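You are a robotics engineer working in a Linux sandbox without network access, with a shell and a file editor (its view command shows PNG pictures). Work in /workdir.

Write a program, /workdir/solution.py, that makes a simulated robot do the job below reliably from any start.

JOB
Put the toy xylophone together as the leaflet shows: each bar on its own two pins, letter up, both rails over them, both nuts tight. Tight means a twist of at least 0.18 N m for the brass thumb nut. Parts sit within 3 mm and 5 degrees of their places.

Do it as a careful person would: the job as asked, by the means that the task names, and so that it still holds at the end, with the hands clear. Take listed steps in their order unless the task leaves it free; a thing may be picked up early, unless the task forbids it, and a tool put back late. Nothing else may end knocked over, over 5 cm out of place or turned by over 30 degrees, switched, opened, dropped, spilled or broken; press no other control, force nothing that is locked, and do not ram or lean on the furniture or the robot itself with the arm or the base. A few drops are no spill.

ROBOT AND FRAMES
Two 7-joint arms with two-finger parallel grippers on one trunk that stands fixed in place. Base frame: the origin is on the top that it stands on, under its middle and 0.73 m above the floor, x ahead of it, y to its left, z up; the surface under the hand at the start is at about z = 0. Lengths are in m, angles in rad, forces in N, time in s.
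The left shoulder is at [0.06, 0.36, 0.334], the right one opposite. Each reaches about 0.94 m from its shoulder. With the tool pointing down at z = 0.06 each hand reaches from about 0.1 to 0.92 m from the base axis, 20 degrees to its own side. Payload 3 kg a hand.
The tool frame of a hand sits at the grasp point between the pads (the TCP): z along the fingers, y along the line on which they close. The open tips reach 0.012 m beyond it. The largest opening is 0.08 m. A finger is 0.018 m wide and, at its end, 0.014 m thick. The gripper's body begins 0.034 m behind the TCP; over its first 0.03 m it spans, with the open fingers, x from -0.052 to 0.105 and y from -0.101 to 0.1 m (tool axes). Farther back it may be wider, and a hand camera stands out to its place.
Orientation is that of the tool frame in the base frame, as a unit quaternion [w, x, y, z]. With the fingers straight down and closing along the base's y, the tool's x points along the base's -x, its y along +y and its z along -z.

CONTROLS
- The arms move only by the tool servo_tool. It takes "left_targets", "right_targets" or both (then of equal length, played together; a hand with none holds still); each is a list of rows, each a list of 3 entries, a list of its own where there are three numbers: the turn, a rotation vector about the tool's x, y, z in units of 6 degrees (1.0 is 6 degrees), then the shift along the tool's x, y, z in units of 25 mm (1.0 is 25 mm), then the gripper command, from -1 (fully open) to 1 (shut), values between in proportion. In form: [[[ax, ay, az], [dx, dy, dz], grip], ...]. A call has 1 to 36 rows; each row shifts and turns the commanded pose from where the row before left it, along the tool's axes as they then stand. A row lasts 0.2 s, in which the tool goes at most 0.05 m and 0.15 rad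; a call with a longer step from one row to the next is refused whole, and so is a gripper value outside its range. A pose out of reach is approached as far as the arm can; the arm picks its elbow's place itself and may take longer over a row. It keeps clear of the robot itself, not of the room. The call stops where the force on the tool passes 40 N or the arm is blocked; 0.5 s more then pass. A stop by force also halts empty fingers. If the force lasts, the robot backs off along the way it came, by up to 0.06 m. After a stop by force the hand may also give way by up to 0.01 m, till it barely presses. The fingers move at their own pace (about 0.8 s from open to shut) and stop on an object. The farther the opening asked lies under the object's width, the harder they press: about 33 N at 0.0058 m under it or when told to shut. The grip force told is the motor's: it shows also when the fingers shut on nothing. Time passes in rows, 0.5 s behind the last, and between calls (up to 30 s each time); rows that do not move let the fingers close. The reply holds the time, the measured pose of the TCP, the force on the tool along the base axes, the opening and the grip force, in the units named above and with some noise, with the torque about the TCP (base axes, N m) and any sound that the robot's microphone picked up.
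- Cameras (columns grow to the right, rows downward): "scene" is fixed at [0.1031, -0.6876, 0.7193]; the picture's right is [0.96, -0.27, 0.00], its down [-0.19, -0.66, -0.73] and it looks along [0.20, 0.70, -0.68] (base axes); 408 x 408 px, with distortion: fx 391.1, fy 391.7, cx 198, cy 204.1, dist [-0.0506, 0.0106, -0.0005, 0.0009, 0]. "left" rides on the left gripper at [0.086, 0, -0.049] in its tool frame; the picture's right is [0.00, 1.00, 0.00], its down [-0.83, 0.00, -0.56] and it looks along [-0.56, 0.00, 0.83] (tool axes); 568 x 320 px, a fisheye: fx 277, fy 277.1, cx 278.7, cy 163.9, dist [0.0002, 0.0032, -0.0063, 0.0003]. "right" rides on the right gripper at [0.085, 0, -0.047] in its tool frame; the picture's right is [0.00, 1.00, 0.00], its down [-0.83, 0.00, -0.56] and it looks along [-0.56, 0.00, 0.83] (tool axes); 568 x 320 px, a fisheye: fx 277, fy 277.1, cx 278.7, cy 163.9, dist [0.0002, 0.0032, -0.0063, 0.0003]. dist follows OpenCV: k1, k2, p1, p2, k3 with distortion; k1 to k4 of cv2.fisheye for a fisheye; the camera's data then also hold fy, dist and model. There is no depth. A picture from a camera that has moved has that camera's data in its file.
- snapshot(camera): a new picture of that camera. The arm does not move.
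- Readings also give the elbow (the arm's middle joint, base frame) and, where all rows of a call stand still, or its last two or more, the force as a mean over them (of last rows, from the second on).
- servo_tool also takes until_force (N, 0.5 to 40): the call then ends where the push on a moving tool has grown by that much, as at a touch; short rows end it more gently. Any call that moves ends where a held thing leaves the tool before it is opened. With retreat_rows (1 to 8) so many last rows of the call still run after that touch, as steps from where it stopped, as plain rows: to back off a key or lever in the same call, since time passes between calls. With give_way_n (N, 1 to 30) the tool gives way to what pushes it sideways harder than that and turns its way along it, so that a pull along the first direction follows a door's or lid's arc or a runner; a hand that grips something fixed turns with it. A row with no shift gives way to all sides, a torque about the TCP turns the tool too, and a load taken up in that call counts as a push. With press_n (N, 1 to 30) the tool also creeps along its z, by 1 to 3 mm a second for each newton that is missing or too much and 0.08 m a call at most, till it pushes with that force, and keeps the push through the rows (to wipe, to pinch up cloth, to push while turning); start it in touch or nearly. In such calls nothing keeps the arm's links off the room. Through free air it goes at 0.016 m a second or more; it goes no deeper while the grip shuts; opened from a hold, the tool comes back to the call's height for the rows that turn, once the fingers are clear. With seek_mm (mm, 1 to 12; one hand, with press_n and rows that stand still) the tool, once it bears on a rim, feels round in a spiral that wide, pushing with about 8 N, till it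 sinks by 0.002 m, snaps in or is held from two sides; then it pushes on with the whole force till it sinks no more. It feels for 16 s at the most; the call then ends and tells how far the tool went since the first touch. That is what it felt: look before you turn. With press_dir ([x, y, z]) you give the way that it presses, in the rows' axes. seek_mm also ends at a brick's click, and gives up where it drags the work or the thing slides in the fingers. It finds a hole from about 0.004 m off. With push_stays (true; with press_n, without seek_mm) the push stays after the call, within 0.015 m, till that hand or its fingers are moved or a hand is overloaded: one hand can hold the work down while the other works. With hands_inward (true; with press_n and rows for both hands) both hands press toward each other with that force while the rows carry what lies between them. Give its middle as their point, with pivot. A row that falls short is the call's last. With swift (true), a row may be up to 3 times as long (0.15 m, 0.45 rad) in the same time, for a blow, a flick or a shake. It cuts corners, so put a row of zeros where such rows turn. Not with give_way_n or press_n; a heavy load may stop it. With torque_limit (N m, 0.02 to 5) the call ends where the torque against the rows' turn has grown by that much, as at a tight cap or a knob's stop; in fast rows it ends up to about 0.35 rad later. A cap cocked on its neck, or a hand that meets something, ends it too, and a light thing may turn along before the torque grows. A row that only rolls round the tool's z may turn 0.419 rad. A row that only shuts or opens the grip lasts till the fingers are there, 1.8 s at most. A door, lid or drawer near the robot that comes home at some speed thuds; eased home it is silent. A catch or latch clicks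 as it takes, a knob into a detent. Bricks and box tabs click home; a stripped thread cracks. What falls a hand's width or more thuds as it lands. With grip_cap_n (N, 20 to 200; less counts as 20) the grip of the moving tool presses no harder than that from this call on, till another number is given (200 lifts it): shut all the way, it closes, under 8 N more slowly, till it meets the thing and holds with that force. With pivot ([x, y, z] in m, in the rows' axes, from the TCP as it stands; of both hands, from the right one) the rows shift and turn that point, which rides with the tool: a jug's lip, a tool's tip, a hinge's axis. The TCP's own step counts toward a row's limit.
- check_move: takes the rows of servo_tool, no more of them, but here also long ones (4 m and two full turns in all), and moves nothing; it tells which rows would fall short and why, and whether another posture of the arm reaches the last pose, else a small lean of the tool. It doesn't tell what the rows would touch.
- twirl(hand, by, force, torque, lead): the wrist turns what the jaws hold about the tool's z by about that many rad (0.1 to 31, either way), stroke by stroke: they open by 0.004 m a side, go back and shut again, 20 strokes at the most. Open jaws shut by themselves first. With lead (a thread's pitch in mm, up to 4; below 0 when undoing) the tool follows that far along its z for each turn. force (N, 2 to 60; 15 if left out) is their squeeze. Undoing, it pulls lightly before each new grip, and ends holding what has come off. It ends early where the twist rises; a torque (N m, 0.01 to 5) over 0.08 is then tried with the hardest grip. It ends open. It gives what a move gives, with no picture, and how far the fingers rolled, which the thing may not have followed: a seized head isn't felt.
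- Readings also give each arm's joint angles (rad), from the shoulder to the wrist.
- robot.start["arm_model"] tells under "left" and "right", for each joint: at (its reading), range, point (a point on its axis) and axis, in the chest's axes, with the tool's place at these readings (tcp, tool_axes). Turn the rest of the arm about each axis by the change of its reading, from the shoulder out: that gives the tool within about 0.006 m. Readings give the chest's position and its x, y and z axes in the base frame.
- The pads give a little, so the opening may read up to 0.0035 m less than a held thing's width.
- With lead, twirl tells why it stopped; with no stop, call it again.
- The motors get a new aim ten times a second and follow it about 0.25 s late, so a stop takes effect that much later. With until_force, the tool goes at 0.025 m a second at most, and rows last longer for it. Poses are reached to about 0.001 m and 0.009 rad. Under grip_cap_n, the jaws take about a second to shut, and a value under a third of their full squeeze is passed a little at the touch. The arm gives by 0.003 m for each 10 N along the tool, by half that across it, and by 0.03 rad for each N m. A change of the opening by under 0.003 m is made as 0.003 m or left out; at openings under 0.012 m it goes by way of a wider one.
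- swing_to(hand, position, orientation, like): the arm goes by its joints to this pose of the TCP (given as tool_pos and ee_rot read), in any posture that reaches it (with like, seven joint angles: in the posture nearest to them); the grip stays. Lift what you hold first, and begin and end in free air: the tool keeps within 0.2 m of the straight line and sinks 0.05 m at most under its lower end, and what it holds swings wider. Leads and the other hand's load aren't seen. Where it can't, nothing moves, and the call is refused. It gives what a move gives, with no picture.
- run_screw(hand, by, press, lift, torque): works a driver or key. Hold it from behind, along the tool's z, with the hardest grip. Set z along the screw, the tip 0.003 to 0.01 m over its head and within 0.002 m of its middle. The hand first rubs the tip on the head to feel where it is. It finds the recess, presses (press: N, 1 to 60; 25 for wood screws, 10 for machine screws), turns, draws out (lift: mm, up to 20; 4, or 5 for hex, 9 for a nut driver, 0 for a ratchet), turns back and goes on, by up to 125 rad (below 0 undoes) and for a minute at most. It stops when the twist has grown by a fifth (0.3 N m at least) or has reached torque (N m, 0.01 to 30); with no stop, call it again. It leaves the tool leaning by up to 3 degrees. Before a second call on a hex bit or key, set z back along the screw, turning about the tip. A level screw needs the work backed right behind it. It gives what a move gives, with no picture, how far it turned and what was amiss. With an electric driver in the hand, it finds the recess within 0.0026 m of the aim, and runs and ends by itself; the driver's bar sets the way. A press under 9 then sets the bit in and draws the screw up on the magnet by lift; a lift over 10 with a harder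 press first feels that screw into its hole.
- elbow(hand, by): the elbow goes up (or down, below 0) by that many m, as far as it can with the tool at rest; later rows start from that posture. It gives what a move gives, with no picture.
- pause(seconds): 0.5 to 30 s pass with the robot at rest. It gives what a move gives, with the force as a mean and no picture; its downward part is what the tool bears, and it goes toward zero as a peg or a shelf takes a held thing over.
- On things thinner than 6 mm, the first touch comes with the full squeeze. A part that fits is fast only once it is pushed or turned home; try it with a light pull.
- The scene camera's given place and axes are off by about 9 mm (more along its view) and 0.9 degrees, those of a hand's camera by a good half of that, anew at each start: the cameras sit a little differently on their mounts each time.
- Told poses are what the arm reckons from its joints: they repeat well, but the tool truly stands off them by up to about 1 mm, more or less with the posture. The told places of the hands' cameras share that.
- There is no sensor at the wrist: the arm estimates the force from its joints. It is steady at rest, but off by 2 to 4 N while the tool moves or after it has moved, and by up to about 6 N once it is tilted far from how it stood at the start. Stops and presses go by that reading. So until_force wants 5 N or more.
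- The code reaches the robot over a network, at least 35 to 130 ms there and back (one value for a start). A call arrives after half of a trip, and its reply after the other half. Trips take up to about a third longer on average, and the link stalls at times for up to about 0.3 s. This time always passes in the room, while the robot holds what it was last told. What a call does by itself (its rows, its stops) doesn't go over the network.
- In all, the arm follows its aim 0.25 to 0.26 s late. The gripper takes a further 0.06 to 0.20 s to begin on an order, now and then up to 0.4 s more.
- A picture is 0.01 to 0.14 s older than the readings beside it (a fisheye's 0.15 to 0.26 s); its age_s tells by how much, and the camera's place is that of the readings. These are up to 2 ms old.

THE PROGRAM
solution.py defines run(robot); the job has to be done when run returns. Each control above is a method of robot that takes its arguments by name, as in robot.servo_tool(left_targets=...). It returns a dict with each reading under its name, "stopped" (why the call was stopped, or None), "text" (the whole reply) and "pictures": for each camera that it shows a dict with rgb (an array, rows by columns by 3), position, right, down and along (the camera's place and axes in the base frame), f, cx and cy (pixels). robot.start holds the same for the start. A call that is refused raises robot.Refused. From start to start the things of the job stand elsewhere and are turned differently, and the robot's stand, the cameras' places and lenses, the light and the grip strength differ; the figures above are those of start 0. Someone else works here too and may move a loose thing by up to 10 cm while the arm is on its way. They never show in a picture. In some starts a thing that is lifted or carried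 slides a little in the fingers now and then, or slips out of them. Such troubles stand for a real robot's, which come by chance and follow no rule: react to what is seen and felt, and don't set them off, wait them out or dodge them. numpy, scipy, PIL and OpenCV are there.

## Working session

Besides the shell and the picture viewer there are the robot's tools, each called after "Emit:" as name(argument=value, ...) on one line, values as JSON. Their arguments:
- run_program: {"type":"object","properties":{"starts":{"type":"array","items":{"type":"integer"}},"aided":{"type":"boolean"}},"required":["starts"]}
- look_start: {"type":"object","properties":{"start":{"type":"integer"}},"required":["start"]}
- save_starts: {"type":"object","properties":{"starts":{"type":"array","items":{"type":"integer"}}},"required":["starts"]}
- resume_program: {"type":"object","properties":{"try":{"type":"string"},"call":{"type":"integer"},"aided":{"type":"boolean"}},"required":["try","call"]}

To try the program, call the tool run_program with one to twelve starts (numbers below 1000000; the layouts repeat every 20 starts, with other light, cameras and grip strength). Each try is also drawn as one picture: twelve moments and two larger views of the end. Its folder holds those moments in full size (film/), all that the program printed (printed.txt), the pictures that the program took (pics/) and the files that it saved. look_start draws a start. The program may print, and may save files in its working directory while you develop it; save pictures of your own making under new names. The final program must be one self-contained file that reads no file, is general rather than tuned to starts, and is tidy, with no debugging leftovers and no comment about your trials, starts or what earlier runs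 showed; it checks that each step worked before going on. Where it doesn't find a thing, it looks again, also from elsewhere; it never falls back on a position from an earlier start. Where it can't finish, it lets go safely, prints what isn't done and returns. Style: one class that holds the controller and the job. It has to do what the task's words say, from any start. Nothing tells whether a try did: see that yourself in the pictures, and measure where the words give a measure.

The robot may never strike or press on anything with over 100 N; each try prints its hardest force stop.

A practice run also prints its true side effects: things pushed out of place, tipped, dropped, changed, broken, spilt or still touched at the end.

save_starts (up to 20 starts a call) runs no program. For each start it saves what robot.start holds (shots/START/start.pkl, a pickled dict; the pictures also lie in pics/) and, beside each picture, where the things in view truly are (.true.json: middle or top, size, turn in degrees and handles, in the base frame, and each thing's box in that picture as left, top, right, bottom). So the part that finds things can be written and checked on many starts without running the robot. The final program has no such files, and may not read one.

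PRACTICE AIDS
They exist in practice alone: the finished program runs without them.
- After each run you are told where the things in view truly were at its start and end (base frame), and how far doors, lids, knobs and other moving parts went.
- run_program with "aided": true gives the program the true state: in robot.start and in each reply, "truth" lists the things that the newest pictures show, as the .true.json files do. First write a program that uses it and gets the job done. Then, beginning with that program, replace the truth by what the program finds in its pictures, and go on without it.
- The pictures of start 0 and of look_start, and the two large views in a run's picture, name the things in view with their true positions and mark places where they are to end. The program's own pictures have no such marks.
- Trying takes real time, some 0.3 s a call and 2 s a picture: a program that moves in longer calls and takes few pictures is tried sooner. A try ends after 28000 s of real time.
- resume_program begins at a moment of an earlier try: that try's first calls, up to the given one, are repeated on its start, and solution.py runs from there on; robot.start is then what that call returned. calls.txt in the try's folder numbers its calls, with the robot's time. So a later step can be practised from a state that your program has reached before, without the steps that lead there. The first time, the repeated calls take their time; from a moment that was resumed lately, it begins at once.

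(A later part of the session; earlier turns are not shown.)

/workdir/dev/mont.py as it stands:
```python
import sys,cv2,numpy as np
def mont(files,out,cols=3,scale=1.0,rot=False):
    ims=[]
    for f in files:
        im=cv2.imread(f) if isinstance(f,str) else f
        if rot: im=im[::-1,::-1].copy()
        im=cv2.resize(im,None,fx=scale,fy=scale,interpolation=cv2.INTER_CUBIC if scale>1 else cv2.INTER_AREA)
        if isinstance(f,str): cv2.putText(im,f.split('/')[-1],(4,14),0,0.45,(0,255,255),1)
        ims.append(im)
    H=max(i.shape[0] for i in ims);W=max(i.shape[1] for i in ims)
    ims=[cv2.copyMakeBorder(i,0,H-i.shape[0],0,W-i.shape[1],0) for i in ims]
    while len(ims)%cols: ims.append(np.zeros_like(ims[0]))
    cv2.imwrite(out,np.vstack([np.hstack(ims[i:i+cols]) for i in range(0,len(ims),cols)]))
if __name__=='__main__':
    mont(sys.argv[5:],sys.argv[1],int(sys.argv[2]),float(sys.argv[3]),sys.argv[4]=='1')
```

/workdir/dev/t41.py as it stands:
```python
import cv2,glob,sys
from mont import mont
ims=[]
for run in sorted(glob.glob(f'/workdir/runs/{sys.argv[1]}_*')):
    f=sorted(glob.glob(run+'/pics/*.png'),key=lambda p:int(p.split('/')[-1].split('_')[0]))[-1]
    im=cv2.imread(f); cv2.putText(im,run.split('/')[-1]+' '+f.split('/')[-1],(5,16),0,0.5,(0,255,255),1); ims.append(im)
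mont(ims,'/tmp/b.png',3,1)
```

Emit:
run_program(starts=[120,121,122,123,124,125,126,127,128,129,132])

```text
start 120: the program ran to its end; ended at 1140 s after 742 calls; force stops 0; side effects: none; picture: runs/053_start120/film.png
truly, at the start (base frame, m): xylophone frame middle [0.266, 0.02, 0.035], turned 6.0 degrees; blue tone bar middle [0.292, 0.275, 0.021], turned -90.0 degrees; red tone bar middle [0.292, 0.325, 0.021], turned -90.0 degrees; pink tone bar middle [0.292, 0.375, 0.021], turned -90.0 degrees; yellow tone bar middle [0.292, 0.425, 0.021], turned -90.0 degrees; keeper rail middle [0.35, 0.475, 0.021], turned 0.0 degrees; green tone bar middle [0.287, -0.162, 0.021], turned -94.0 degrees; purple tone bar middle [0.284, -0.212, 0.021], turned -94.0 degrees; orange tone bar middle [0.281, -0.262, 0.021], turned -94.0 degrees; teal tone bar middle [0.278, -0.311, 0.021], turned -94.0 degrees; keeper rail middle [0.332, -0.365, 0.021], turned -4.0 degrees; brass thumb nut middle [0.453, 0.306, 0.017], turned 60.0 degrees; brass thumb nut middle [0.497, -0.283, 0.009], turned 113.0 degrees; xylophone leaflet middle [0.615, 0.043, 0.133], turned -89.0 degrees; pale parts board middle [0.333, -0.265, 0.01], turned -94.0 degrees; window sash middle [0.852, 0.008, 0.685], turned to 0.0 degrees (shut 0.0, open 80.0)
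truly, at the end (base frame, m): xylophone frame middle [0.266, 0.02, 0.035], turned 6.0 degrees; blue tone bar middle [0.319, 0.026, 0.036], turned 6.0 degrees; red tone bar middle [0.148, 0.007, 0.036], turned 6.0 degrees; pink tone bar middle [0.385, 0.033, 0.036], turned 7.0 degrees; yellow tone bar middle [0.214, 0.014, 0.036], turned 6.0 degrees; keeper rail middle [0.27, -0.014, 0.052], turned -170.0 degrees; green tone bar middle [0.245, 0.018, 0.036], turned 6.0 degrees; purple tone bar middle [0.352, 0.03, 0.036], turned 7.0 degrees; orange tone bar middle [0.181, 0.011, 0.036], turned 6.0 degrees; teal tone bar middle [0.287, 0.023, 0.036], turned 6.0 degrees; keeper rail middle [0.263, 0.055, 0.052], turned -177.0 degrees; brass thumb nut middle [0.27, -0.014, 0.066], turned -14.0 degrees; brass thumb nut middle [0.262, 0.055, 0.066], turned 163.0 degrees; dark parts board middle [0.345, 0.375, 0.01], turned -90.0 degrees; buggy wing middle [0.45, 0.65, 0.043], turned -90.0 degrees; pale parts board middle [0.333, -0.265, 0.01], turned -94.0 degrees
truly, parts that move: window sash turns from 0 (shut) to 80 (open) degrees: 0 at the start, 0 to 0 on the way, 0 at the end
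The xylophone is put together.

start 121: the program ran to its end; ended at 1235 s after 824 calls; force stops 0; side effects: none; picture: runs/053_start121/film.png
truly, at the start (base frame, m): xylophone frame middle [0.264, 0.009, 0.035], turned -88.0 degrees; blue tone bar middle [0.242, 0.225, 0.021], turned -90.0 degrees; red tone bar middle [0.242, 0.275, 0.021], turned -90.0 degrees; pink tone bar middle [0.242, 0.325, 0.021], turned -90.0 degrees; yellow tone bar middle [0.242, 0.375, 0.021], turned -90.0 degrees; keeper rail middle [0.3, 0.425, 0.021], turned 0.0 degrees; green tone bar middle [0.229, -0.195, 0.021], turned -89.0 degrees; purple tone bar middle [0.23, -0.245, 0.021], turned -89.0 degrees; orange tone bar middle [0.231, -0.295, 0.021], turned -89.0 degrees; teal tone bar middle [0.232, -0.345, 0.021], turned -89.0 degrees; keeper rail middle [0.291, -0.393, 0.021], turned 1.0 degrees; brass thumb nut middle [0.405, 0.32, 0.017], turned 151.0 degrees; brass thumb nut middle [0.348, -0.301, 0.017], turned 15.0 degrees; xylophone leaflet middle [0.573, -0.001, 0.133], turned -91.0 degrees; pale parts board middle [0.284, -0.294, 0.01], turned -89.0 degrees
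truly, at the end (base frame, m): xylophone frame middle [0.265, 0.007, 0.035], turned -89.0 degrees; blue tone bar middle [0.266, -0.046, 0.036], turned -88.0 degrees; red tone bar middle [0.262, 0.127, 0.036], turned -89.0 degrees; pink tone bar middle [0.268, -0.113, 0.036], turned -89.0 degrees; yellow tone bar middle [0.263, 0.061, 0.036], turned -89.0 degrees; keeper rail middle [0.23, 0.006, 0.052], turned 95.0 degrees; green tone bar middle [0.265, 0.028, 0.036], turned -88.0 degrees; purple tone bar middle [0.268, -0.079, 0.036], turned -89.0 degrees; orange tone bar middle [0.262, 0.094, 0.036], turned -89.0 degrees; teal tone bar middle [0.266, -0.014, 0.036], turned -88.0 degrees; keeper rail middle [0.299, 0.008, 0.052], turned -92.0 degrees; brass thumb nut middle [0.23, 0.007, 0.066], turned -25.0 degrees; brass thumb nut middle [0.3, 0.008, 0.066], turned 28.0 degrees; buggy wing middle [0.4, 0.6, 0.043], turned -90.0 degrees; dark parts board middle [0.295, 0.325, 0.01], turned -90.0 degrees; pale parts board middle [0.284, -0.294, 0.01], turned -89.0 degrees
The xylophone is put together.

start 122: the program ran to its end; ended at 1136 s after 738 calls; force stops 0; side effects: none; picture: runs/053_start122/film.png
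truly, at the start (base frame, m): xylophone frame middle [0.283, 0.027, 0.035], turned -90.0 degrees; blue tone bar middle [0.292, 0.225, 0.021], turned -90.0 degrees; red tone bar middle [0.292, 0.275, 0.021], turned -90.0 degrees; pink tone bar middle [0.292, 0.325, 0.021], turned -90.0 degrees; yellow tone bar middle [0.292, 0.375, 0.021], turned -90.0 degrees; keeper rail middle [0.35, 0.425, 0.021], turned 0.0 degrees; green tone bar middle [0.293, -0.205, 0.021], turned -90.0 degrees; purple tone bar middle [0.293, -0.255, 0.021], turned -90.0 degrees; orange tone bar middle [0.293, -0.305, 0.021], turned -90.0 degrees; teal tone bar middle [0.293, -0.355, 0.021], turned -90.0 degrees; keeper rail middle [0.35, -0.405, 0.021], turned 0.0 degrees; brass thumb nut middle [0.474, 0.254, 0.017], turned -116.0 degrees; brass thumb nut middle [0.409, -0.36, 0.017], turned -148.0 degrees; xylophone leaflet middle [0.615, 0.045, 0.133], turned -88.0 degrees; pale parts board middle [0.345, -0.305, 0.01], turned -90.0 degrees; dark parts board middle [0.345, 0.325, 0.01], turned -90.0 degrees
truly, at the end (base frame, m): xylophone frame middle [0.283, 0.025, 0.035], turned -90.0 degrees; blue tone bar middle [0.281, -0.028, 0.036], turned -91.0 degrees; red tone bar middle [0.283, 0.145, 0.036], turned -91.0 degrees; pink tone bar middle [0.281, -0.094, 0.036], turned -91.0 degrees; yellow tone bar middle [0.282, 0.079, 0.036], turned -91.0 degrees; keeper rail middle [0.248, 0.025, 0.052], turned -87.0 degrees; green tone bar middle [0.283, 0.046, 0.036], turned -91.0 degrees; purple tone bar middle [0.281, -0.061, 0.036], turned -91.0 degrees; orange tone bar middle [0.283, 0.111, 0.036], turned -91.0 degrees; teal tone bar middle [0.282, 0.005, 0.036], turned -91.0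 degrees; keeper rail middle [0.317, 0.025, 0.052], turned 86.0 degrees; brass thumb nut middle [0.248, 0.026, 0.066], turned -172.0 degrees; brass thumb nut middle [0.317, 0.025, 0.066], turned -81.0 degrees; buggy wing middle [0.45, 0.6, 0.043], turned -90.0 degrees; dark parts board middle [0.345, 0.325, 0.01], turned -90.0 degrees; pale parts board middle [0.345, -0.305, 0.01], turned -90.0 degrees
The xylophone is put together.

start 123: the program ran to its end; ended at 1146 s after 760 calls; force stops 0; side effects: none; picture: runs/053_start123/film.png
truly, at the start (base frame, m): xylophone frame middle [0.308, 0.008, 0.035], turned -104.0 degrees; blue tone bar middle [0.292, 0.225, 0.021], turned -90.0 degrees; red tone bar middle [0.292, 0.275, 0.021], turned -90.0 degrees; pink tone bar middle [0.292, 0.325, 0.021], turned -90.0 degrees; yellow tone bar middle [0.292, 0.375, 0.021], turned -90.0 degrees; keeper rail middle [0.35, 0.425, 0.021], turned 0.0 degrees; green tone bar middle [0.28, -0.21, 0.021], turned -91.0 degrees; purple tone bar middle [0.279, -0.26, 0.021], turned -91.0 degrees; orange tone bar middle [0.278, -0.31, 0.021], turned -91.0 degrees; teal tone bar middle [0.277, -0.36, 0.021], turned -91.0 degrees; keeper rail middle [0.334, -0.411, 0.021], turned -1.0 degrees; brass thumb nut middle [0.438, 0.335, 0.017], turned -107.0 degrees; brass thumb nut middle [0.399, -0.287, 0.017], turned -62.0 degrees; xylophone leaflet middle [0.603, -0.061, 0.133], turned -91.0 degrees; pale parts board middle [0.33, -0.311, 0.01], turned -91.0 degrees
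truly, at the end (base frame, m): xylophone frame middle [0.311, 0.007, 0.035], turned -104.0 degrees; blue tone bar middle [0.299, -0.044, 0.036], turned -104.0 degrees; red tone bar middle [0.339, 0.124, 0.036], turned -103.0 degrees; pink tone bar middle [0.282, -0.109, 0.036], turned -104.0 degrees; yellow tone bar middle [0.324, 0.059, 0.036], turned -104.0 degrees; keeper rail middle [0.277, 0.015, 0.052], turned -101.0 degrees; green tone bar middle [0.316, 0.027, 0.036], turned -104.0 degrees; purple tone bar middle [0.291, -0.077, 0.036], turned -103.0 degrees; orange tone bar middle [0.331, 0.091, 0.036], turned -104.0 degrees; teal tone bar middle [0.306, -0.013, 0.036], turned -103.0 degrees; keeper rail middle [0.344, -0.001, 0.052], turned -107.0 degrees; brass thumb nut middle [0.277, 0.016, 0.066], turned -175.0 degrees; brass thumb nut middle [0.345, -0.001, 0.066], turned -66.0 degrees; buggy wing middle [0.45, 0.6, 0.043], turned -90.0 degrees; dark parts board middle [0.345, 0.325, 0.01], turned -90.0 degrees; pale parts board middle [0.33, -0.311, 0.01], turned -91.0 degrees
The xylophone is put together.

start 124: the program ran to its end; ended at 1869 s after 1138 calls; force stops 0; side effects: none; picture: runs/053_start124/film.png
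truly, at the start (base frame, m): xylophone frame middle [0.352, 0.027, 0.035], turned -90.0 degrees; blue tone bar middle [0.293, 0.225, 0.021], turned -90.0 degrees; red tone bar middle [0.293, 0.275, 0.021], turned -90.0 degrees; pink tone bar middle [0.293, 0.325, 0.021], turned -90.0 degrees; yellow tone bar middle [0.293, 0.375, 0.021], turned -90.0 degrees; keeper rail middle [0.35, 0.425, 0.021], turned 0.0 degrees; green tone bar middle [0.282, -0.195, 0.021], turned -92.0 degrees; purple tone bar middle [0.28, -0.245, 0.021], turned -92.0 degrees; orange tone bar middle [0.278, -0.295, 0.021], turned -92.0 degrees; teal tone bar middle [0.276, -0.345, 0.021], turned -92.0 degrees; keeper rail middle [0.331, -0.398, 0.021], turned -2.0 degrees; brass thumb nut middle [0.451, 0.298, 0.017], turned 137.0 degrees; brass thumb nut middle [0.402, -0.236, 0.017], turned 137.0 degrees; xylophone leaflet middle [0.608, -0.048, 0.133], turned -88.0 degrees; pale parts board middle [0.33, -0.297, 0.01], turned -92.0 degrees; dark parts board middle [0.345, 0.325, 0.01], turned -90.0 degrees
truly, at the end (base frame, m): xylophone frame middle [0.303, 0.024, 0.035], turned -94.0 degrees; blue tone bar middle [0.3, -0.03, 0.036], turned -93.0 degrees; red tone bar middle [0.311, 0.144, 0.036], turned -94.0 degrees; pink tone bar middle [0.296, -0.096, 0.036], turned -94.0 degrees; yellow tone bar middle [0.306, 0.078, 0.036], turned -94.0 degrees; keeper rail middle [0.268, 0.025, 0.052], turned -90.0 degrees; green tone bar middle [0.305, 0.044, 0.036], turned -94.0 degrees; purple tone bar middle [0.298, -0.063, 0.036], turned -94.0 degrees; orange tone bar middle [0.308, 0.111, 0.036], turned -94.0 degrees; teal tone bar middle [0.302, 0.004, 0.036], turned -94.0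 degrees; keeper rail middle [0.338, 0.023, 0.052], turned -97.0 degrees; brass thumb nut middle [0.268, 0.026, 0.066], turned 82.0 degrees; brass thumb nut middle [0.338, 0.022, 0.066], turned 141.0 degrees; buggy wing middle [0.45, 0.6, 0.043], turned -90.0 degrees; dark parts board middle [0.345, 0.325, 0.01], turned -90.0 degrees; buggy aerial middle [0.45, 0.655, 0.058], turned -90.0 degrees
The xylophone is put together.

start 125: the program ran to its end; ended at 1352 s after 878 calls; force stops 0; side effects: none; picture: runs/053_start125/film.png
truly, at the start (base frame, m): xylophone frame middle [0.296, 0.012, 0.035], turned -94.0 degrees; blue tone bar middle [0.292, 0.225, 0.021], turned -90.0 degrees; red tone bar middle [0.292, 0.275, 0.021], turned -90.0 degrees; pink tone bar middle [0.292, 0.325, 0.021], turned -90.0 degrees; yellow tone bar middle [0.292, 0.375, 0.021], turned -90.0 degrees; keeper rail middle [0.35, 0.425, 0.021], turned 0.0 degrees; green tone bar middle [0.293, -0.204, 0.021], turned -90.0 degrees; purple tone bar middle [0.293, -0.254, 0.021], turned -90.0 degrees; orange tone bar middle [0.293, -0.304, 0.021], turned -90.0 degrees; teal tone bar middle [0.293, -0.354, 0.021], turned -90.0 degrees; keeper rail middle [0.35, -0.404, 0.021], turned 0.0 degrees; brass thumb nut middle [0.5, 0.326, 0.011], turned 80.0 degrees; brass thumb nut middle [0.409, -0.346, 0.017], turned -140.0 degrees; xylophone leaflet middle [0.602, 0.01, 0.133], turned -90.0 degrees; pale parts board middle [0.345, -0.304, 0.01], turned -90.0 degrees; dark parts board middle [0.345, 0.325, 0.01], turned -90.0 degrees
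truly, at the end (base frame, m): xylophone frame middle [0.298, 0.013, 0.035], turned -94.0 degrees; blue tone bar middle [0.294, -0.041, 0.036], turned -94.0 degrees; red tone bar middle [0.306, 0.133, 0.036], turned -94.0 degrees; pink tone bar middle [0.291, -0.106, 0.036], turned -94.0 degrees; yellow tone bar middle [0.302, 0.066, 0.036], turned -94.0 degrees; keeper rail middle [0.264, 0.016, 0.052], turned -91.0 degrees; green tone bar middle [0.3, 0.033, 0.036], turned -94.0 degrees; purple tone bar middle [0.292, -0.073, 0.036], turned -94.0 degrees; orange tone bar middle [0.304, 0.099, 0.036], turned -94.0 degrees; teal tone bar middle [0.297, -0.007, 0.036], turned -94.0 degrees; keeper rail middle [0.333, 0.011, 0.052], turned 83.0 degrees; brass thumb nut middle [0.333, 0.011, 0.066], turned -40.0 degrees; brass thumb nut middle [0.264, 0.016, 0.066], turned -72.0 degrees; buggy wing middle [0.45, 0.6, 0.043], turned -90.0 degrees; dark parts board middle [0.345, 0.325, 0.01], turned -90.0 degrees; pale parts board middle [0.345, -0.304, 0.01], turned -90.0 degrees
The xylophone is put together.

start 126: the program ran to its end; ended at 1277 s after 858 calls; force stops 0; side effects: none; picture: runs/053_start126/film.png
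truly, at the start (base frame, m): xylophone frame middle [0.356, 0.013, 0.035], turned 100.0 degrees; blue tone bar middle [0.292, 0.225, 0.021], turned -90.0 degrees; red tone bar middle [0.292, 0.275, 0.021], turned -90.0 degrees; pink tone bar middle [0.292, 0.325, 0.021], turned -90.0 degrees; yellow tone bar middle [0.292, 0.375, 0.021], turned -90.0 degrees; keeper rail middle [0.35, 0.425, 0.021], turned 0.0 degrees; green tone bar middle [0.277, -0.206, 0.021], turned -91.0 degrees; purple tone bar middle [0.276, -0.256, 0.021], turned -91.0 degrees; orange tone bar middle [0.276, -0.306, 0.021], turned -91.0 degrees; teal tone bar middle [0.275, -0.356, 0.021], turned -91.0 degrees; keeper rail middle [0.332, -0.407, 0.021], turned -1.0 degrees; brass thumb nut middle [0.5, 0.259, 0.011], turned -23.0 degrees; brass thumb nut middle [0.464, -0.287, 0.017], turned -32.0 degrees; xylophone leaflet middle [0.604, 0.015, 0.133], turned -90.0 degrees; pale parts board middle [0.328, -0.307, 0.01], turned -91.0 degrees
truly, at the end (base frame, m): xylophone frame middle [0.355, 0.014, 0.035], turned 100.0 degrees; blue tone bar middle [0.346, 0.066, 0.036], turned 100.0 degrees; red tone bar middle [0.377, -0.105, 0.036], turned 100.0 degrees; pink tone bar middle [0.334, 0.131, 0.036], turned 100.0 degrees; yellow tone bar middle [0.365, -0.039, 0.036], turned 100.0 degrees; keeper rail middle [0.39, 0.019, 0.052], turned -76.0 degrees; green tone bar middle [0.359, -0.007, 0.036], turned 100.0 degrees; purple tone bar middle [0.339, 0.099, 0.036], turned 100.0 degrees; orange tone bar middle [0.372, -0.072, 0.036], turned 101.0 degrees; teal tone bar middle [0.351, 0.034, 0.036], turned 100.0 degrees; keeper rail middle [0.321, 0.008, 0.052], turned -83.0 degrees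; brass thumb nut middle [0.321, 0.007, 0.066], turned -63.0 degrees; brass thumb nut middle [0.39, 0.02, 0.066], turned -73.0 degrees; buggy wing middle [0.45, 0.6, 0.043], turned -90.0 degrees; dark parts board middle [0.345, 0.325, 0.01], turned -90.0 degrees; buggy aerial middle [0.45, 0.655, 0.058], turned -90.0 degrees
The xylophone is put together.

start 127: the program ran to its end; ended at 1334 s after 905 calls; force stops 0; side effects: none; picture: runs/053_start127/film.png
truly, at the start (base frame, m): xylophone frame middle [0.273, 0.063, 0.035], turned -85.0 degrees; blue tone bar middle [0.292, 0.275, 0.021], turned -90.0 degrees; red tone bar middle [0.292, 0.325, 0.021], turned -90.0 degrees; pink tone bar middle [0.292, 0.375, 0.021], turned -90.0 degrees; yellow tone bar middle [0.292, 0.425, 0.021], turned -90.0 degrees; keeper rail middle [0.35, 0.475, 0.021], turned 0.0 degrees; green tone bar middle [0.277, -0.17, 0.021], turned -87.0 degrees; purple tone bar middle [0.279, -0.22, 0.021], turned -87.0 degrees; orange tone bar middle [0.282, -0.27, 0.021], turned -87.0 degrees; teal tone bar middle [0.285, -0.32, 0.021], turned -87.0 degrees; keeper rail middle [0.345, -0.366, 0.021], turned 3.0 degrees; brass thumb nut middle [0.507, 0.328, 0.013], turned 95.0 degrees; brass thumb nut middle [0.408, -0.321, 0.017], turned 78.0 degrees; xylophone leaflet middle [0.614, 0.052, 0.133], turned -89.0 degrees; pale parts board middle [0.335, -0.267, 0.01], turned -87.0 degrees; dark parts board middle [0.345, 0.375, 0.01], turned -90.0 degrees
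truly, at the end (base frame, m): xylophone frame middle [0.274, 0.065, 0.035], turned -85.0 degrees; blue tone bar middle [0.278, 0.011, 0.036], turned -85.0 degrees; red tone bar middle [0.263, 0.184, 0.036], turned -85.0 degrees; pink tone bar middle [0.283, -0.055, 0.036], turned -85.0 degrees; yellow tone bar middle [0.269, 0.118, 0.036], turned -85.0 degrees; keeper rail middle [0.239, 0.061, 0.052], turned -82.0 degrees; green tone bar middle [0.272, 0.085, 0.036], turned -85.0 degrees; purple tone bar middle [0.28, -0.021, 0.036], turned -85.0 degrees; orange tone bar middle [0.266, 0.151, 0.036], turned -85.0 degrees; teal tone bar middle [0.276, 0.044, 0.036], turned -85.0 degrees; keeper rail middle [0.308, 0.068, 0.052], turned -88.0 degrees; brass thumb nut middle [0.239, 0.062, 0.066], turned -162.0 degrees; brass thumb nut middle [0.308, 0.067, 0.066], turned 146.0 degrees; dark parts board middle [0.345, 0.375, 0.01], turned -90.0 degrees; buggy wing middle [0.45, 0.65, 0.043], turned -90.0 degrees; pale parts board middle [0.335, -0.267, 0.01], turned -87.0 degrees
The xylophone is put together.

start 128: the program ran to its end; ended at 2281 s after 1750 calls; force stops 0; side effects: none; picture: runs/053_start128/film.png
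truly, at the start (base frame, m): xylophone frame middle [0.275, 0.001, 0.035], turned -93.0 degrees; blue tone bar middle [0.293, 0.225, 0.021], turned -90.0 degrees; red tone bar middle [0.293, 0.275, 0.021], turned -90.0 degrees; pink tone bar middle [0.293, 0.325, 0.021], turned -90.0 degrees; yellow tone bar middle [0.293, 0.375, 0.021], turned -90.0 degrees; keeper rail middle [0.35, 0.425, 0.021], turned 0.0 degrees; green tone bar middle [0.293, -0.222, 0.021], turned -91.0 degrees; purple tone bar middle [0.291, -0.272, 0.021], turned -91.0 degrees; orange tone bar middle [0.29, -0.322, 0.021], turned -91.0 degrees; teal tone bar middle [0.289, -0.372, 0.021], turned -91.0 degrees; keeper rail middle [0.345, -0.423, 0.021], turned -1.0 degrees; brass thumb nut middle [0.479, 0.311, 0.017], turned -45.0 degrees; brass thumb nut middle [0.504, -0.244, 0.011], turned 160.0 degrees; xylophone leaflet middle [0.604, 0.001, 0.133], turned -90.0 degrees; pale parts board middle [0.342, -0.323, 0.01], turned -91.0 degrees; dark parts board middle [0.345, 0.325, 0.01], turned -90.0 degrees
truly, at the end (base frame, m): xylophone frame middle [0.275, 0.001, 0.035], turned -93.0 degrees; blue tone bar middle [0.272, -0.053, 0.036], turned -93.0 degrees; red tone bar middle [0.283, 0.121, 0.036], turned -93.0 degrees; pink tone bar middle [0.266, -0.092, 0.036], turned 71.0 degrees; yellow tone bar middle [0.278, 0.054, 0.036], turned -93.0 degrees; keeper rail middle [0.35, 0.425, 0.021], turned 0.0 degrees; green tone bar middle [0.276, 0.021, 0.036], turned -93.0 degrees; purple tone bar middle [0.27, -0.085, 0.045], turned -93.0 degrees; orange tone bar middle [0.28, 0.087, 0.036], turned -94.0 degrees; teal tone bar middle [0.274, -0.02, 0.036], turned -93.0 degrees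; keeper rail middle [0.345, -0.423, 0.021], turned -1.0 degrees; brass thumb nut middle [0.479, 0.311, 0.017], turned -45.0 degrees; brass thumb nut middle [0.504, -0.244, 0.011], turned 160.0 degrees; buggy wing middle [0.45, 0.6, 0.043], turned -90.0 degrees; dark parts board middle [0.345, 0.325, 0.01], turned -90.0 degrees; pale parts board middle [0.342, -0.323, 0.01], turned -91.0 degrees
Stopped: the purple bar can't be brought to its place. Not done: purple bar, pink bar, keeper rail, keeper rail, thumb nut, thumb nut.

start 129: the program ran to its end; ended at 1119 s after 763 calls; force stops 0; side effects: none; picture: runs/053_start129/film.png
truly, at the start (base frame, m): xylophone frame middle [0.28, 0.01, 0.035], turned -91.0 degrees; blue tone bar middle [0.292, 0.225, 0.021], turned -90.0 degrees; red tone bar middle [0.292, 0.275, 0.021], turned -90.0 degrees; pink tone bar middle [0.292, 0.325, 0.021], turned -90.0 degrees; yellow tone bar middle [0.292, 0.375, 0.021], turned -90.0 degrees; keeper rail middle [0.35, 0.425, 0.021], turned 0.0 degrees; green tone bar middle [0.283, -0.219, 0.021], turned -88.0 degrees; purple tone bar middle [0.285, -0.269, 0.021], turned -88.0 degrees; orange tone bar middle [0.286, -0.319, 0.021], turned -88.0 degrees; teal tone bar middle [0.287, -0.369, 0.021], turned -88.0 degrees; keeper rail middle [0.346, -0.417, 0.021], turned 2.0 degrees; brass thumb nut middle [0.467, 0.365, 0.017], turned 66.0 degrees; brass thumb nut middle [0.381, -0.272, 0.017], turned -64.0 degrees; xylophone leaflet middle [0.615, 0.034, 0.133], turned -88.0 degrees; pale parts board middle [0.339, -0.318, 0.01], turned -88.0 degrees
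truly, at the end (base frame, m): xylophone frame middle [0.281, 0.007, 0.035], turned -90.0 degrees; blue tone bar middle [0.28, -0.047, 0.036], turned -91.0 degrees; red tone bar middle [0.281, 0.126, 0.036], turned -90.0 degrees; pink tone bar middle [0.28, -0.113, 0.036], turned -89.0 degrees; yellow tone bar middle [0.28, 0.06, 0.036], turned -91.0 degrees; keeper rail middle [0.246, 0.007, 0.052], turned -87.0 degrees; green tone bar middle [0.281, 0.027, 0.036], turned -90.0 degrees; purple tone bar middle [0.28, -0.08, 0.036], turned -90.0 degrees; orange tone bar middle [0.281, 0.093, 0.036], turned -91.0 degrees; teal tone bar middle [0.28, -0.014, 0.036], turned -90.0 degrees; keeper rail middle [0.315, 0.007, 0.052], turned 86.0 degrees; brass thumb nut middle [0.246, 0.007, 0.066], turned -50.0 degrees; brass thumb nut middle [0.315, 0.007, 0.066], turned -56.0 degrees; buggy wing middle [0.45, 0.6, 0.043], turned -90.0 degrees; dark parts board middle [0.345, 0.325, 0.01], turned -90.0 degrees; pale parts board middle [0.339, -0.318, 0.01], turned -88.0 degrees
The xylophone is put together.

start 132: the program ran to its end; ended at 1162 s after 780 calls; force stops 0; side effects: none; picture: runs/053_start132/film.png
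truly, at the start (base frame, m): xylophone frame middle [0.26, -0.039, 0.035], turned -89.0 degrees; blue tone bar middle [0.242, 0.16, 0.021], turned -90.0 degrees; red tone bar middle [0.242, 0.21, 0.021], turned -90.0 degrees; pink tone bar middle [0.242, 0.26, 0.021], turned -90.0 degrees; yellow tone bar middle [0.242, 0.31, 0.021], turned -90.0 degrees; keeper rail middle [0.299, 0.36, 0.021], turned 0.0 degrees; green tone bar middle [0.234, -0.248, 0.021], turned -93.0 degrees; purple tone bar middle [0.231, -0.298, 0.021], turned -93.0 degrees; orange tone bar middle [0.228, -0.348, 0.021], turned -93.0 degrees; teal tone bar middle [0.225, -0.397, 0.021], turned -93.0 degrees; keeper rail middle [0.279, -0.451, 0.021], turned -3.0 degrees; brass thumb nut middle [0.431, 0.303, 0.017], turned 146.0 degrees; brass thumb nut middle [0.373, -0.25, 0.017], turned -151.0 degrees; xylophone leaflet middle [0.556, -0.038, 0.133], turned -89.0 degrees; pale parts board middle [0.28, -0.351, 0.01], turned -93.0 degrees; window sash middle [0.802, -0.092, 0.685], turned to 0.0 degrees (shut 0.0, open 80.0)
truly, at the end (base frame, m): xylophone frame middle [0.258, -0.039, 0.035], turned -89.0 degrees; blue tone bar middle [0.26, -0.092, 0.036], turned -89.0 degrees; red tone bar middle [0.255, 0.081, 0.036], turned -89.0 degrees; pink tone bar middle [0.26, -0.158, 0.036], turned -90.0 degrees; yellow tone bar middle [0.257, 0.015, 0.036], turned -88.0 degrees; keeper rail middle [0.224, -0.04, 0.052], turned 95.0 degrees; green tone bar middle [0.258, -0.018, 0.036], turned -88.0 degrees; purple tone bar middle [0.261, -0.125, 0.036], turned -89.0 degrees; orange tone bar middle [0.256, 0.048, 0.036], turned -89.0 degrees; teal tone bar middle [0.259, -0.059,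 0.036], turned -89.0 degrees; keeper rail middle [0.293, -0.037, 0.052], turned -92.0 degrees; brass thumb nut middle [0.224, -0.04, 0.066], turned 39.0 degrees; brass thumb nut middle [0.293, -0.038, 0.066], turned -143.0 degrees; buggy wing middle [0.4, 0.55, 0.043], turned -90.0 degrees; pale parts board middle [0.28, -0.351, 0.01], turned -93.0 degrees; buggy bumper middle [0.305, 0.59, 0.007], turned 0.0 degrees
truly, parts that move: window sash turns from 0 (shut) to 80 (open) degrees: 0 at the start, 0 to 0 on the way, 0 at the end
The xylophone is put together.
```

```bash
cd /workdir/dev; python3 t41.py 053; cat t32.py; cat ../runs/053_start128/printed.txt; ls ../runs/053_start128/pics | wc -l; head -5 ../runs/053_start128/calls.txt
```

```text
import cv2,glob,sys
from mont import mont
run,a,b=sys.argv[1],float(sys.argv[2]),float(sys.argv[3]); step=int(sys.argv[4]) if len(sys.argv)>4 else 1
f=sorted((p for p in glob.glob(f'/workdir/runs/{run}/pics/*.png') if not p.split('/')[-1].startswith('000')),key=lambda p:int(p.split('/')[-1].split('_')[0]))
T=[float(l.split()[1]) for l in open(f'/workdir/runs/{run}/calls.txt') if 'snapshot' in l]
print(len(f),len(T))
ims=[]
for i,(p,t) in enumerate(zip(f,T)):
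    if a<=t<=b and i%step==0:
        im=cv2.resize(cv2.imread(p),None,fx=0.6,fy=0.6,interpolation=cv2.INTER_AREA); cv2.putText(im,f'{t:.0f} '+p.split('/')[-1][:-4],(5,16),0,0.5,(0,255,255),1); ims.append(im)
mont(ims[:40],'/tmp/a.png',5,1)
Stopped: the purple bar can't be brought to its place. Not done: purple bar, pink bar, keeper rail, keeper rail, thumb nut, thumb nut.
664
1 1.5 s swing_to
2 2.5 s pause
3 2.6 s snapshot
4 7.4 s swing_to
5 8.4 s swing_to
```

View /tmp/b.png

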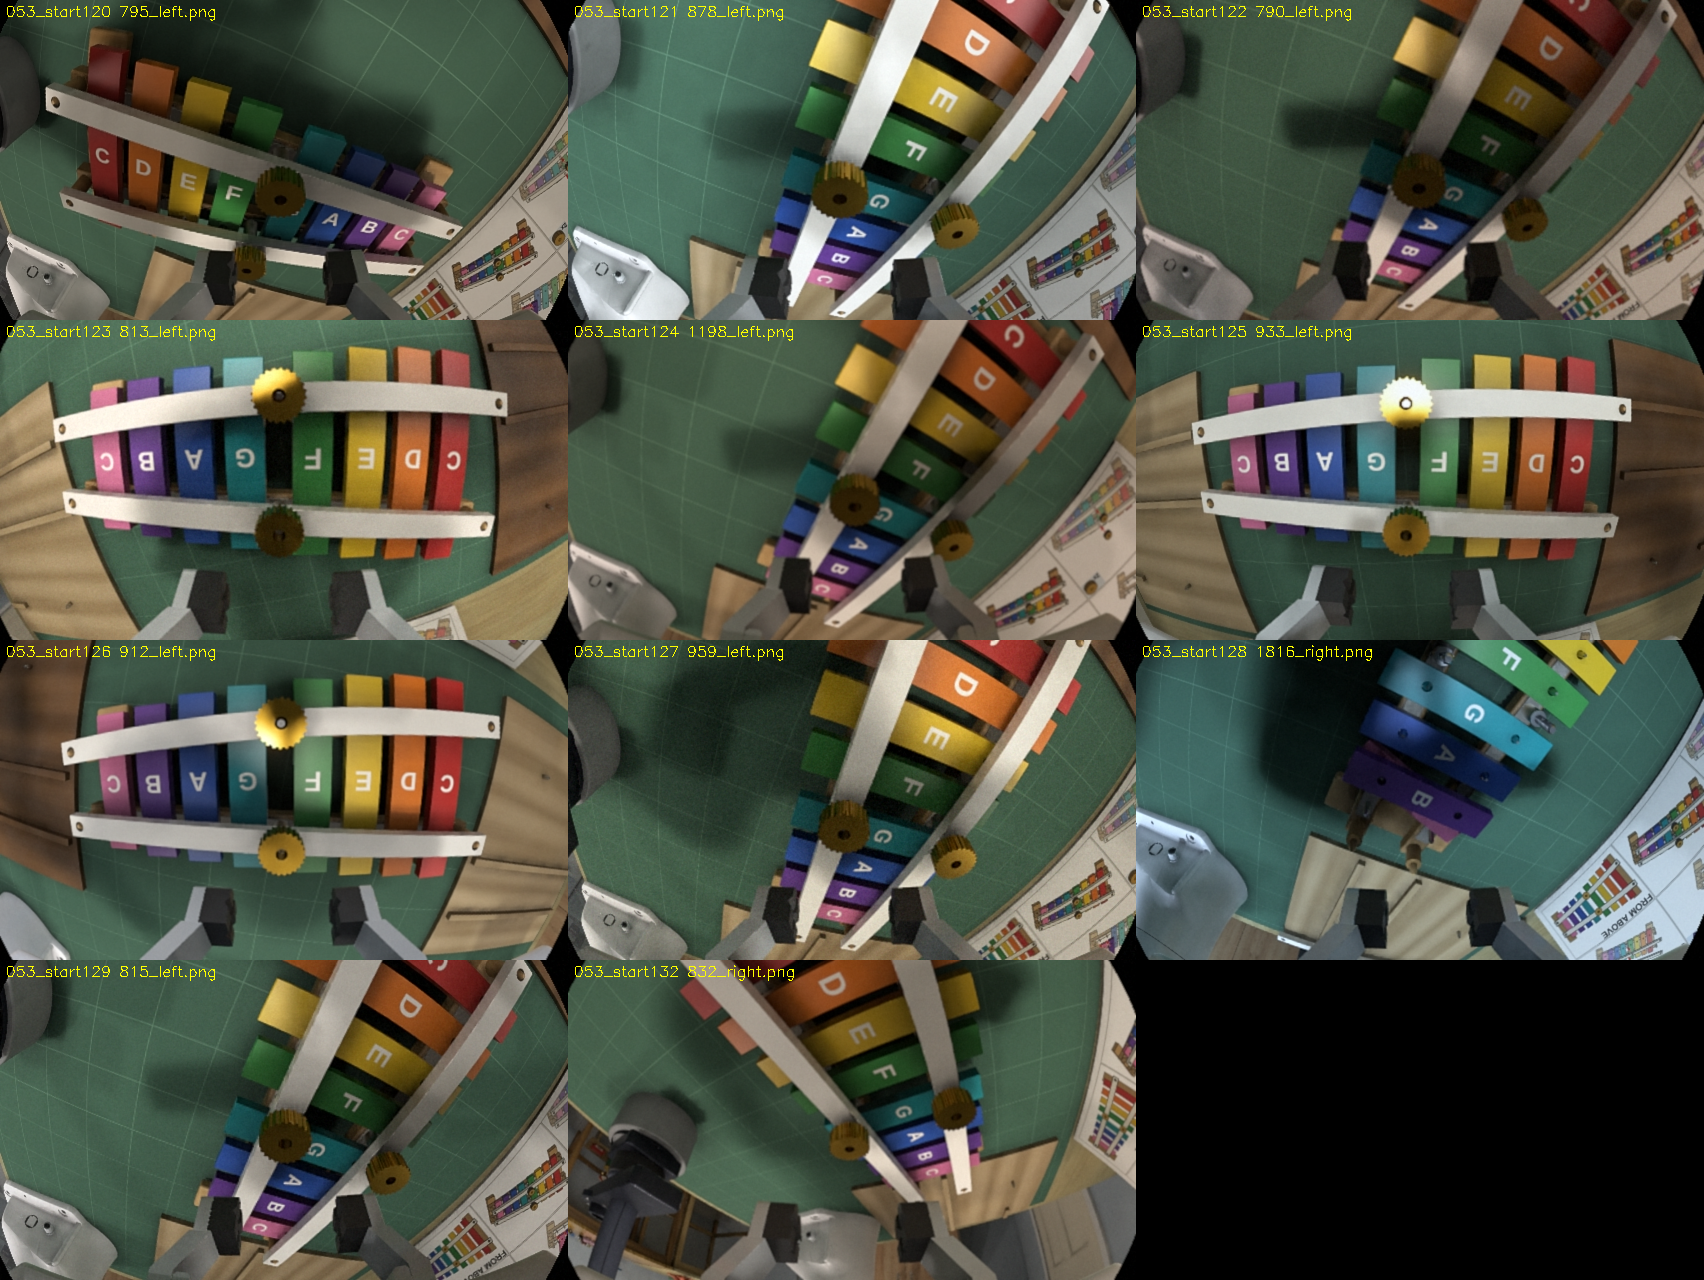

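View /workdir/runs/053_start128/film.png

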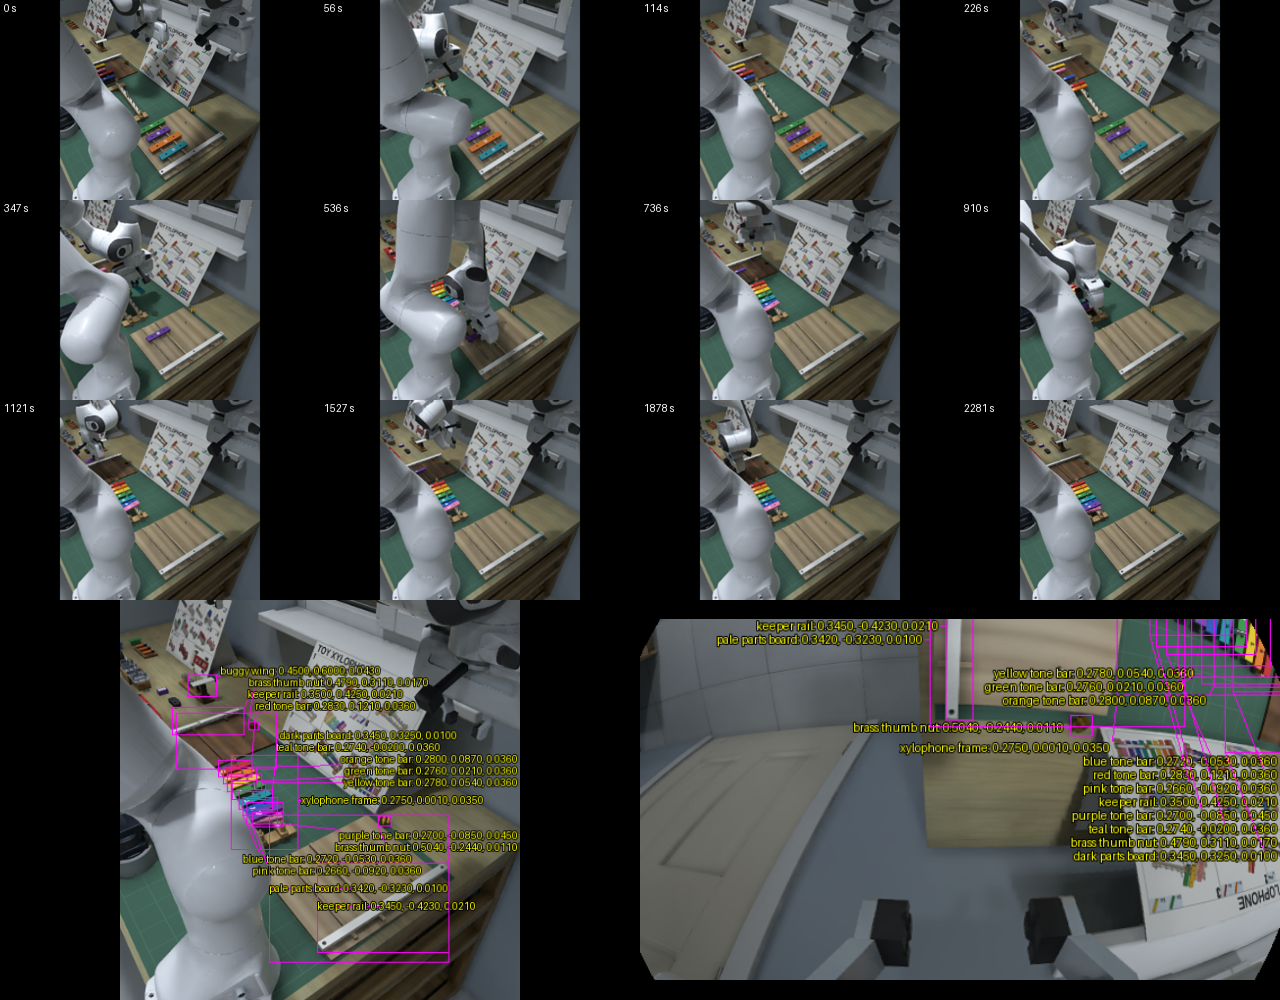

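View /workdir/runs/053_start124/film.png

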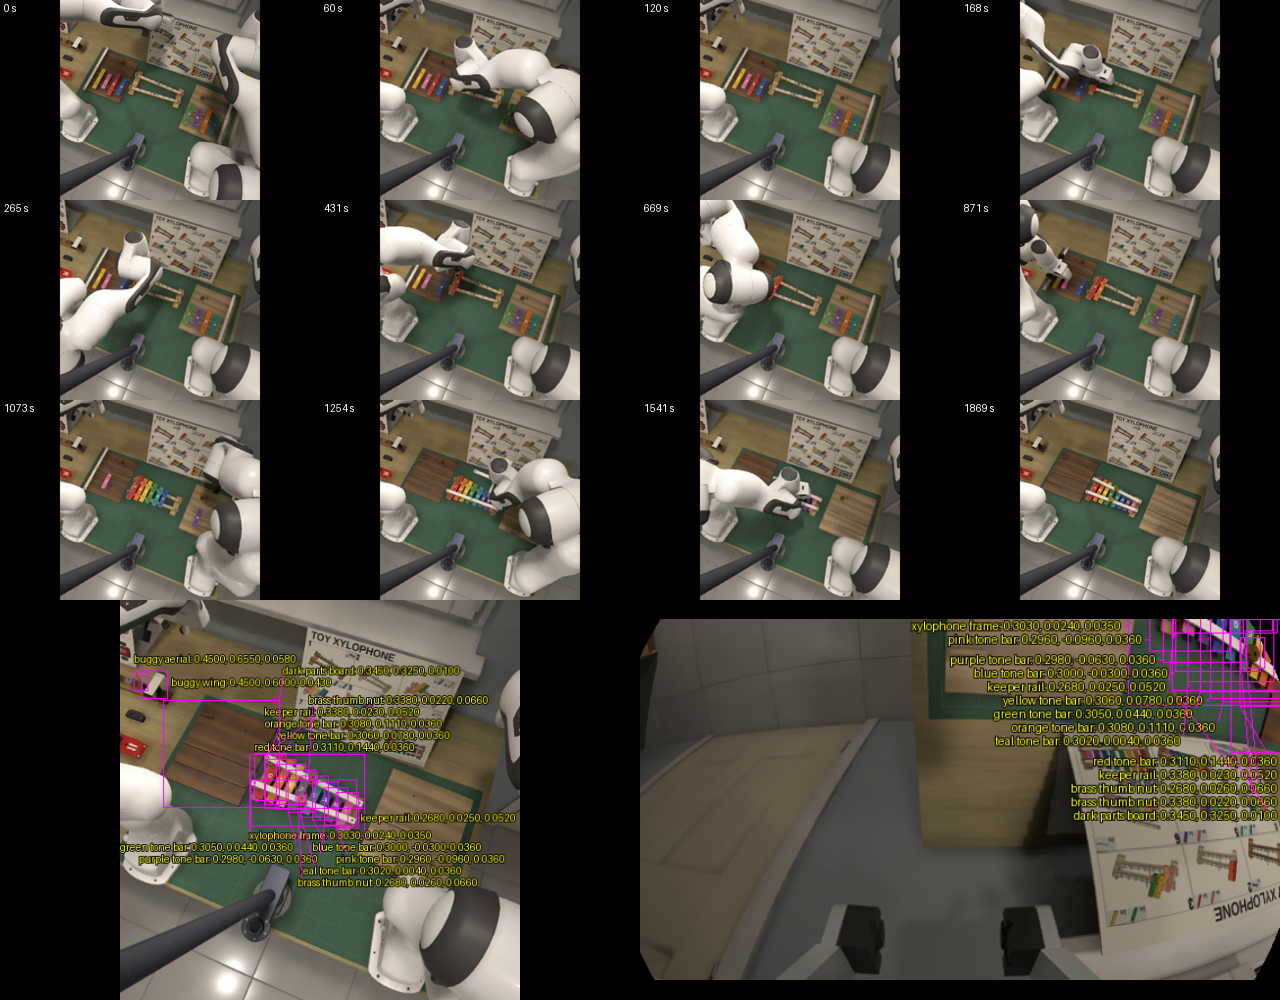

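```bash
cd /workdir/dev; python3 t32.py 053_start128 480 760 2; cp /tmp/a.png /tmp/a1.png; python3 t32.py 053_start124 150 660 4; cp /tmp/a.png /tmp/a2.png
```

```text
329 329
199 199
```

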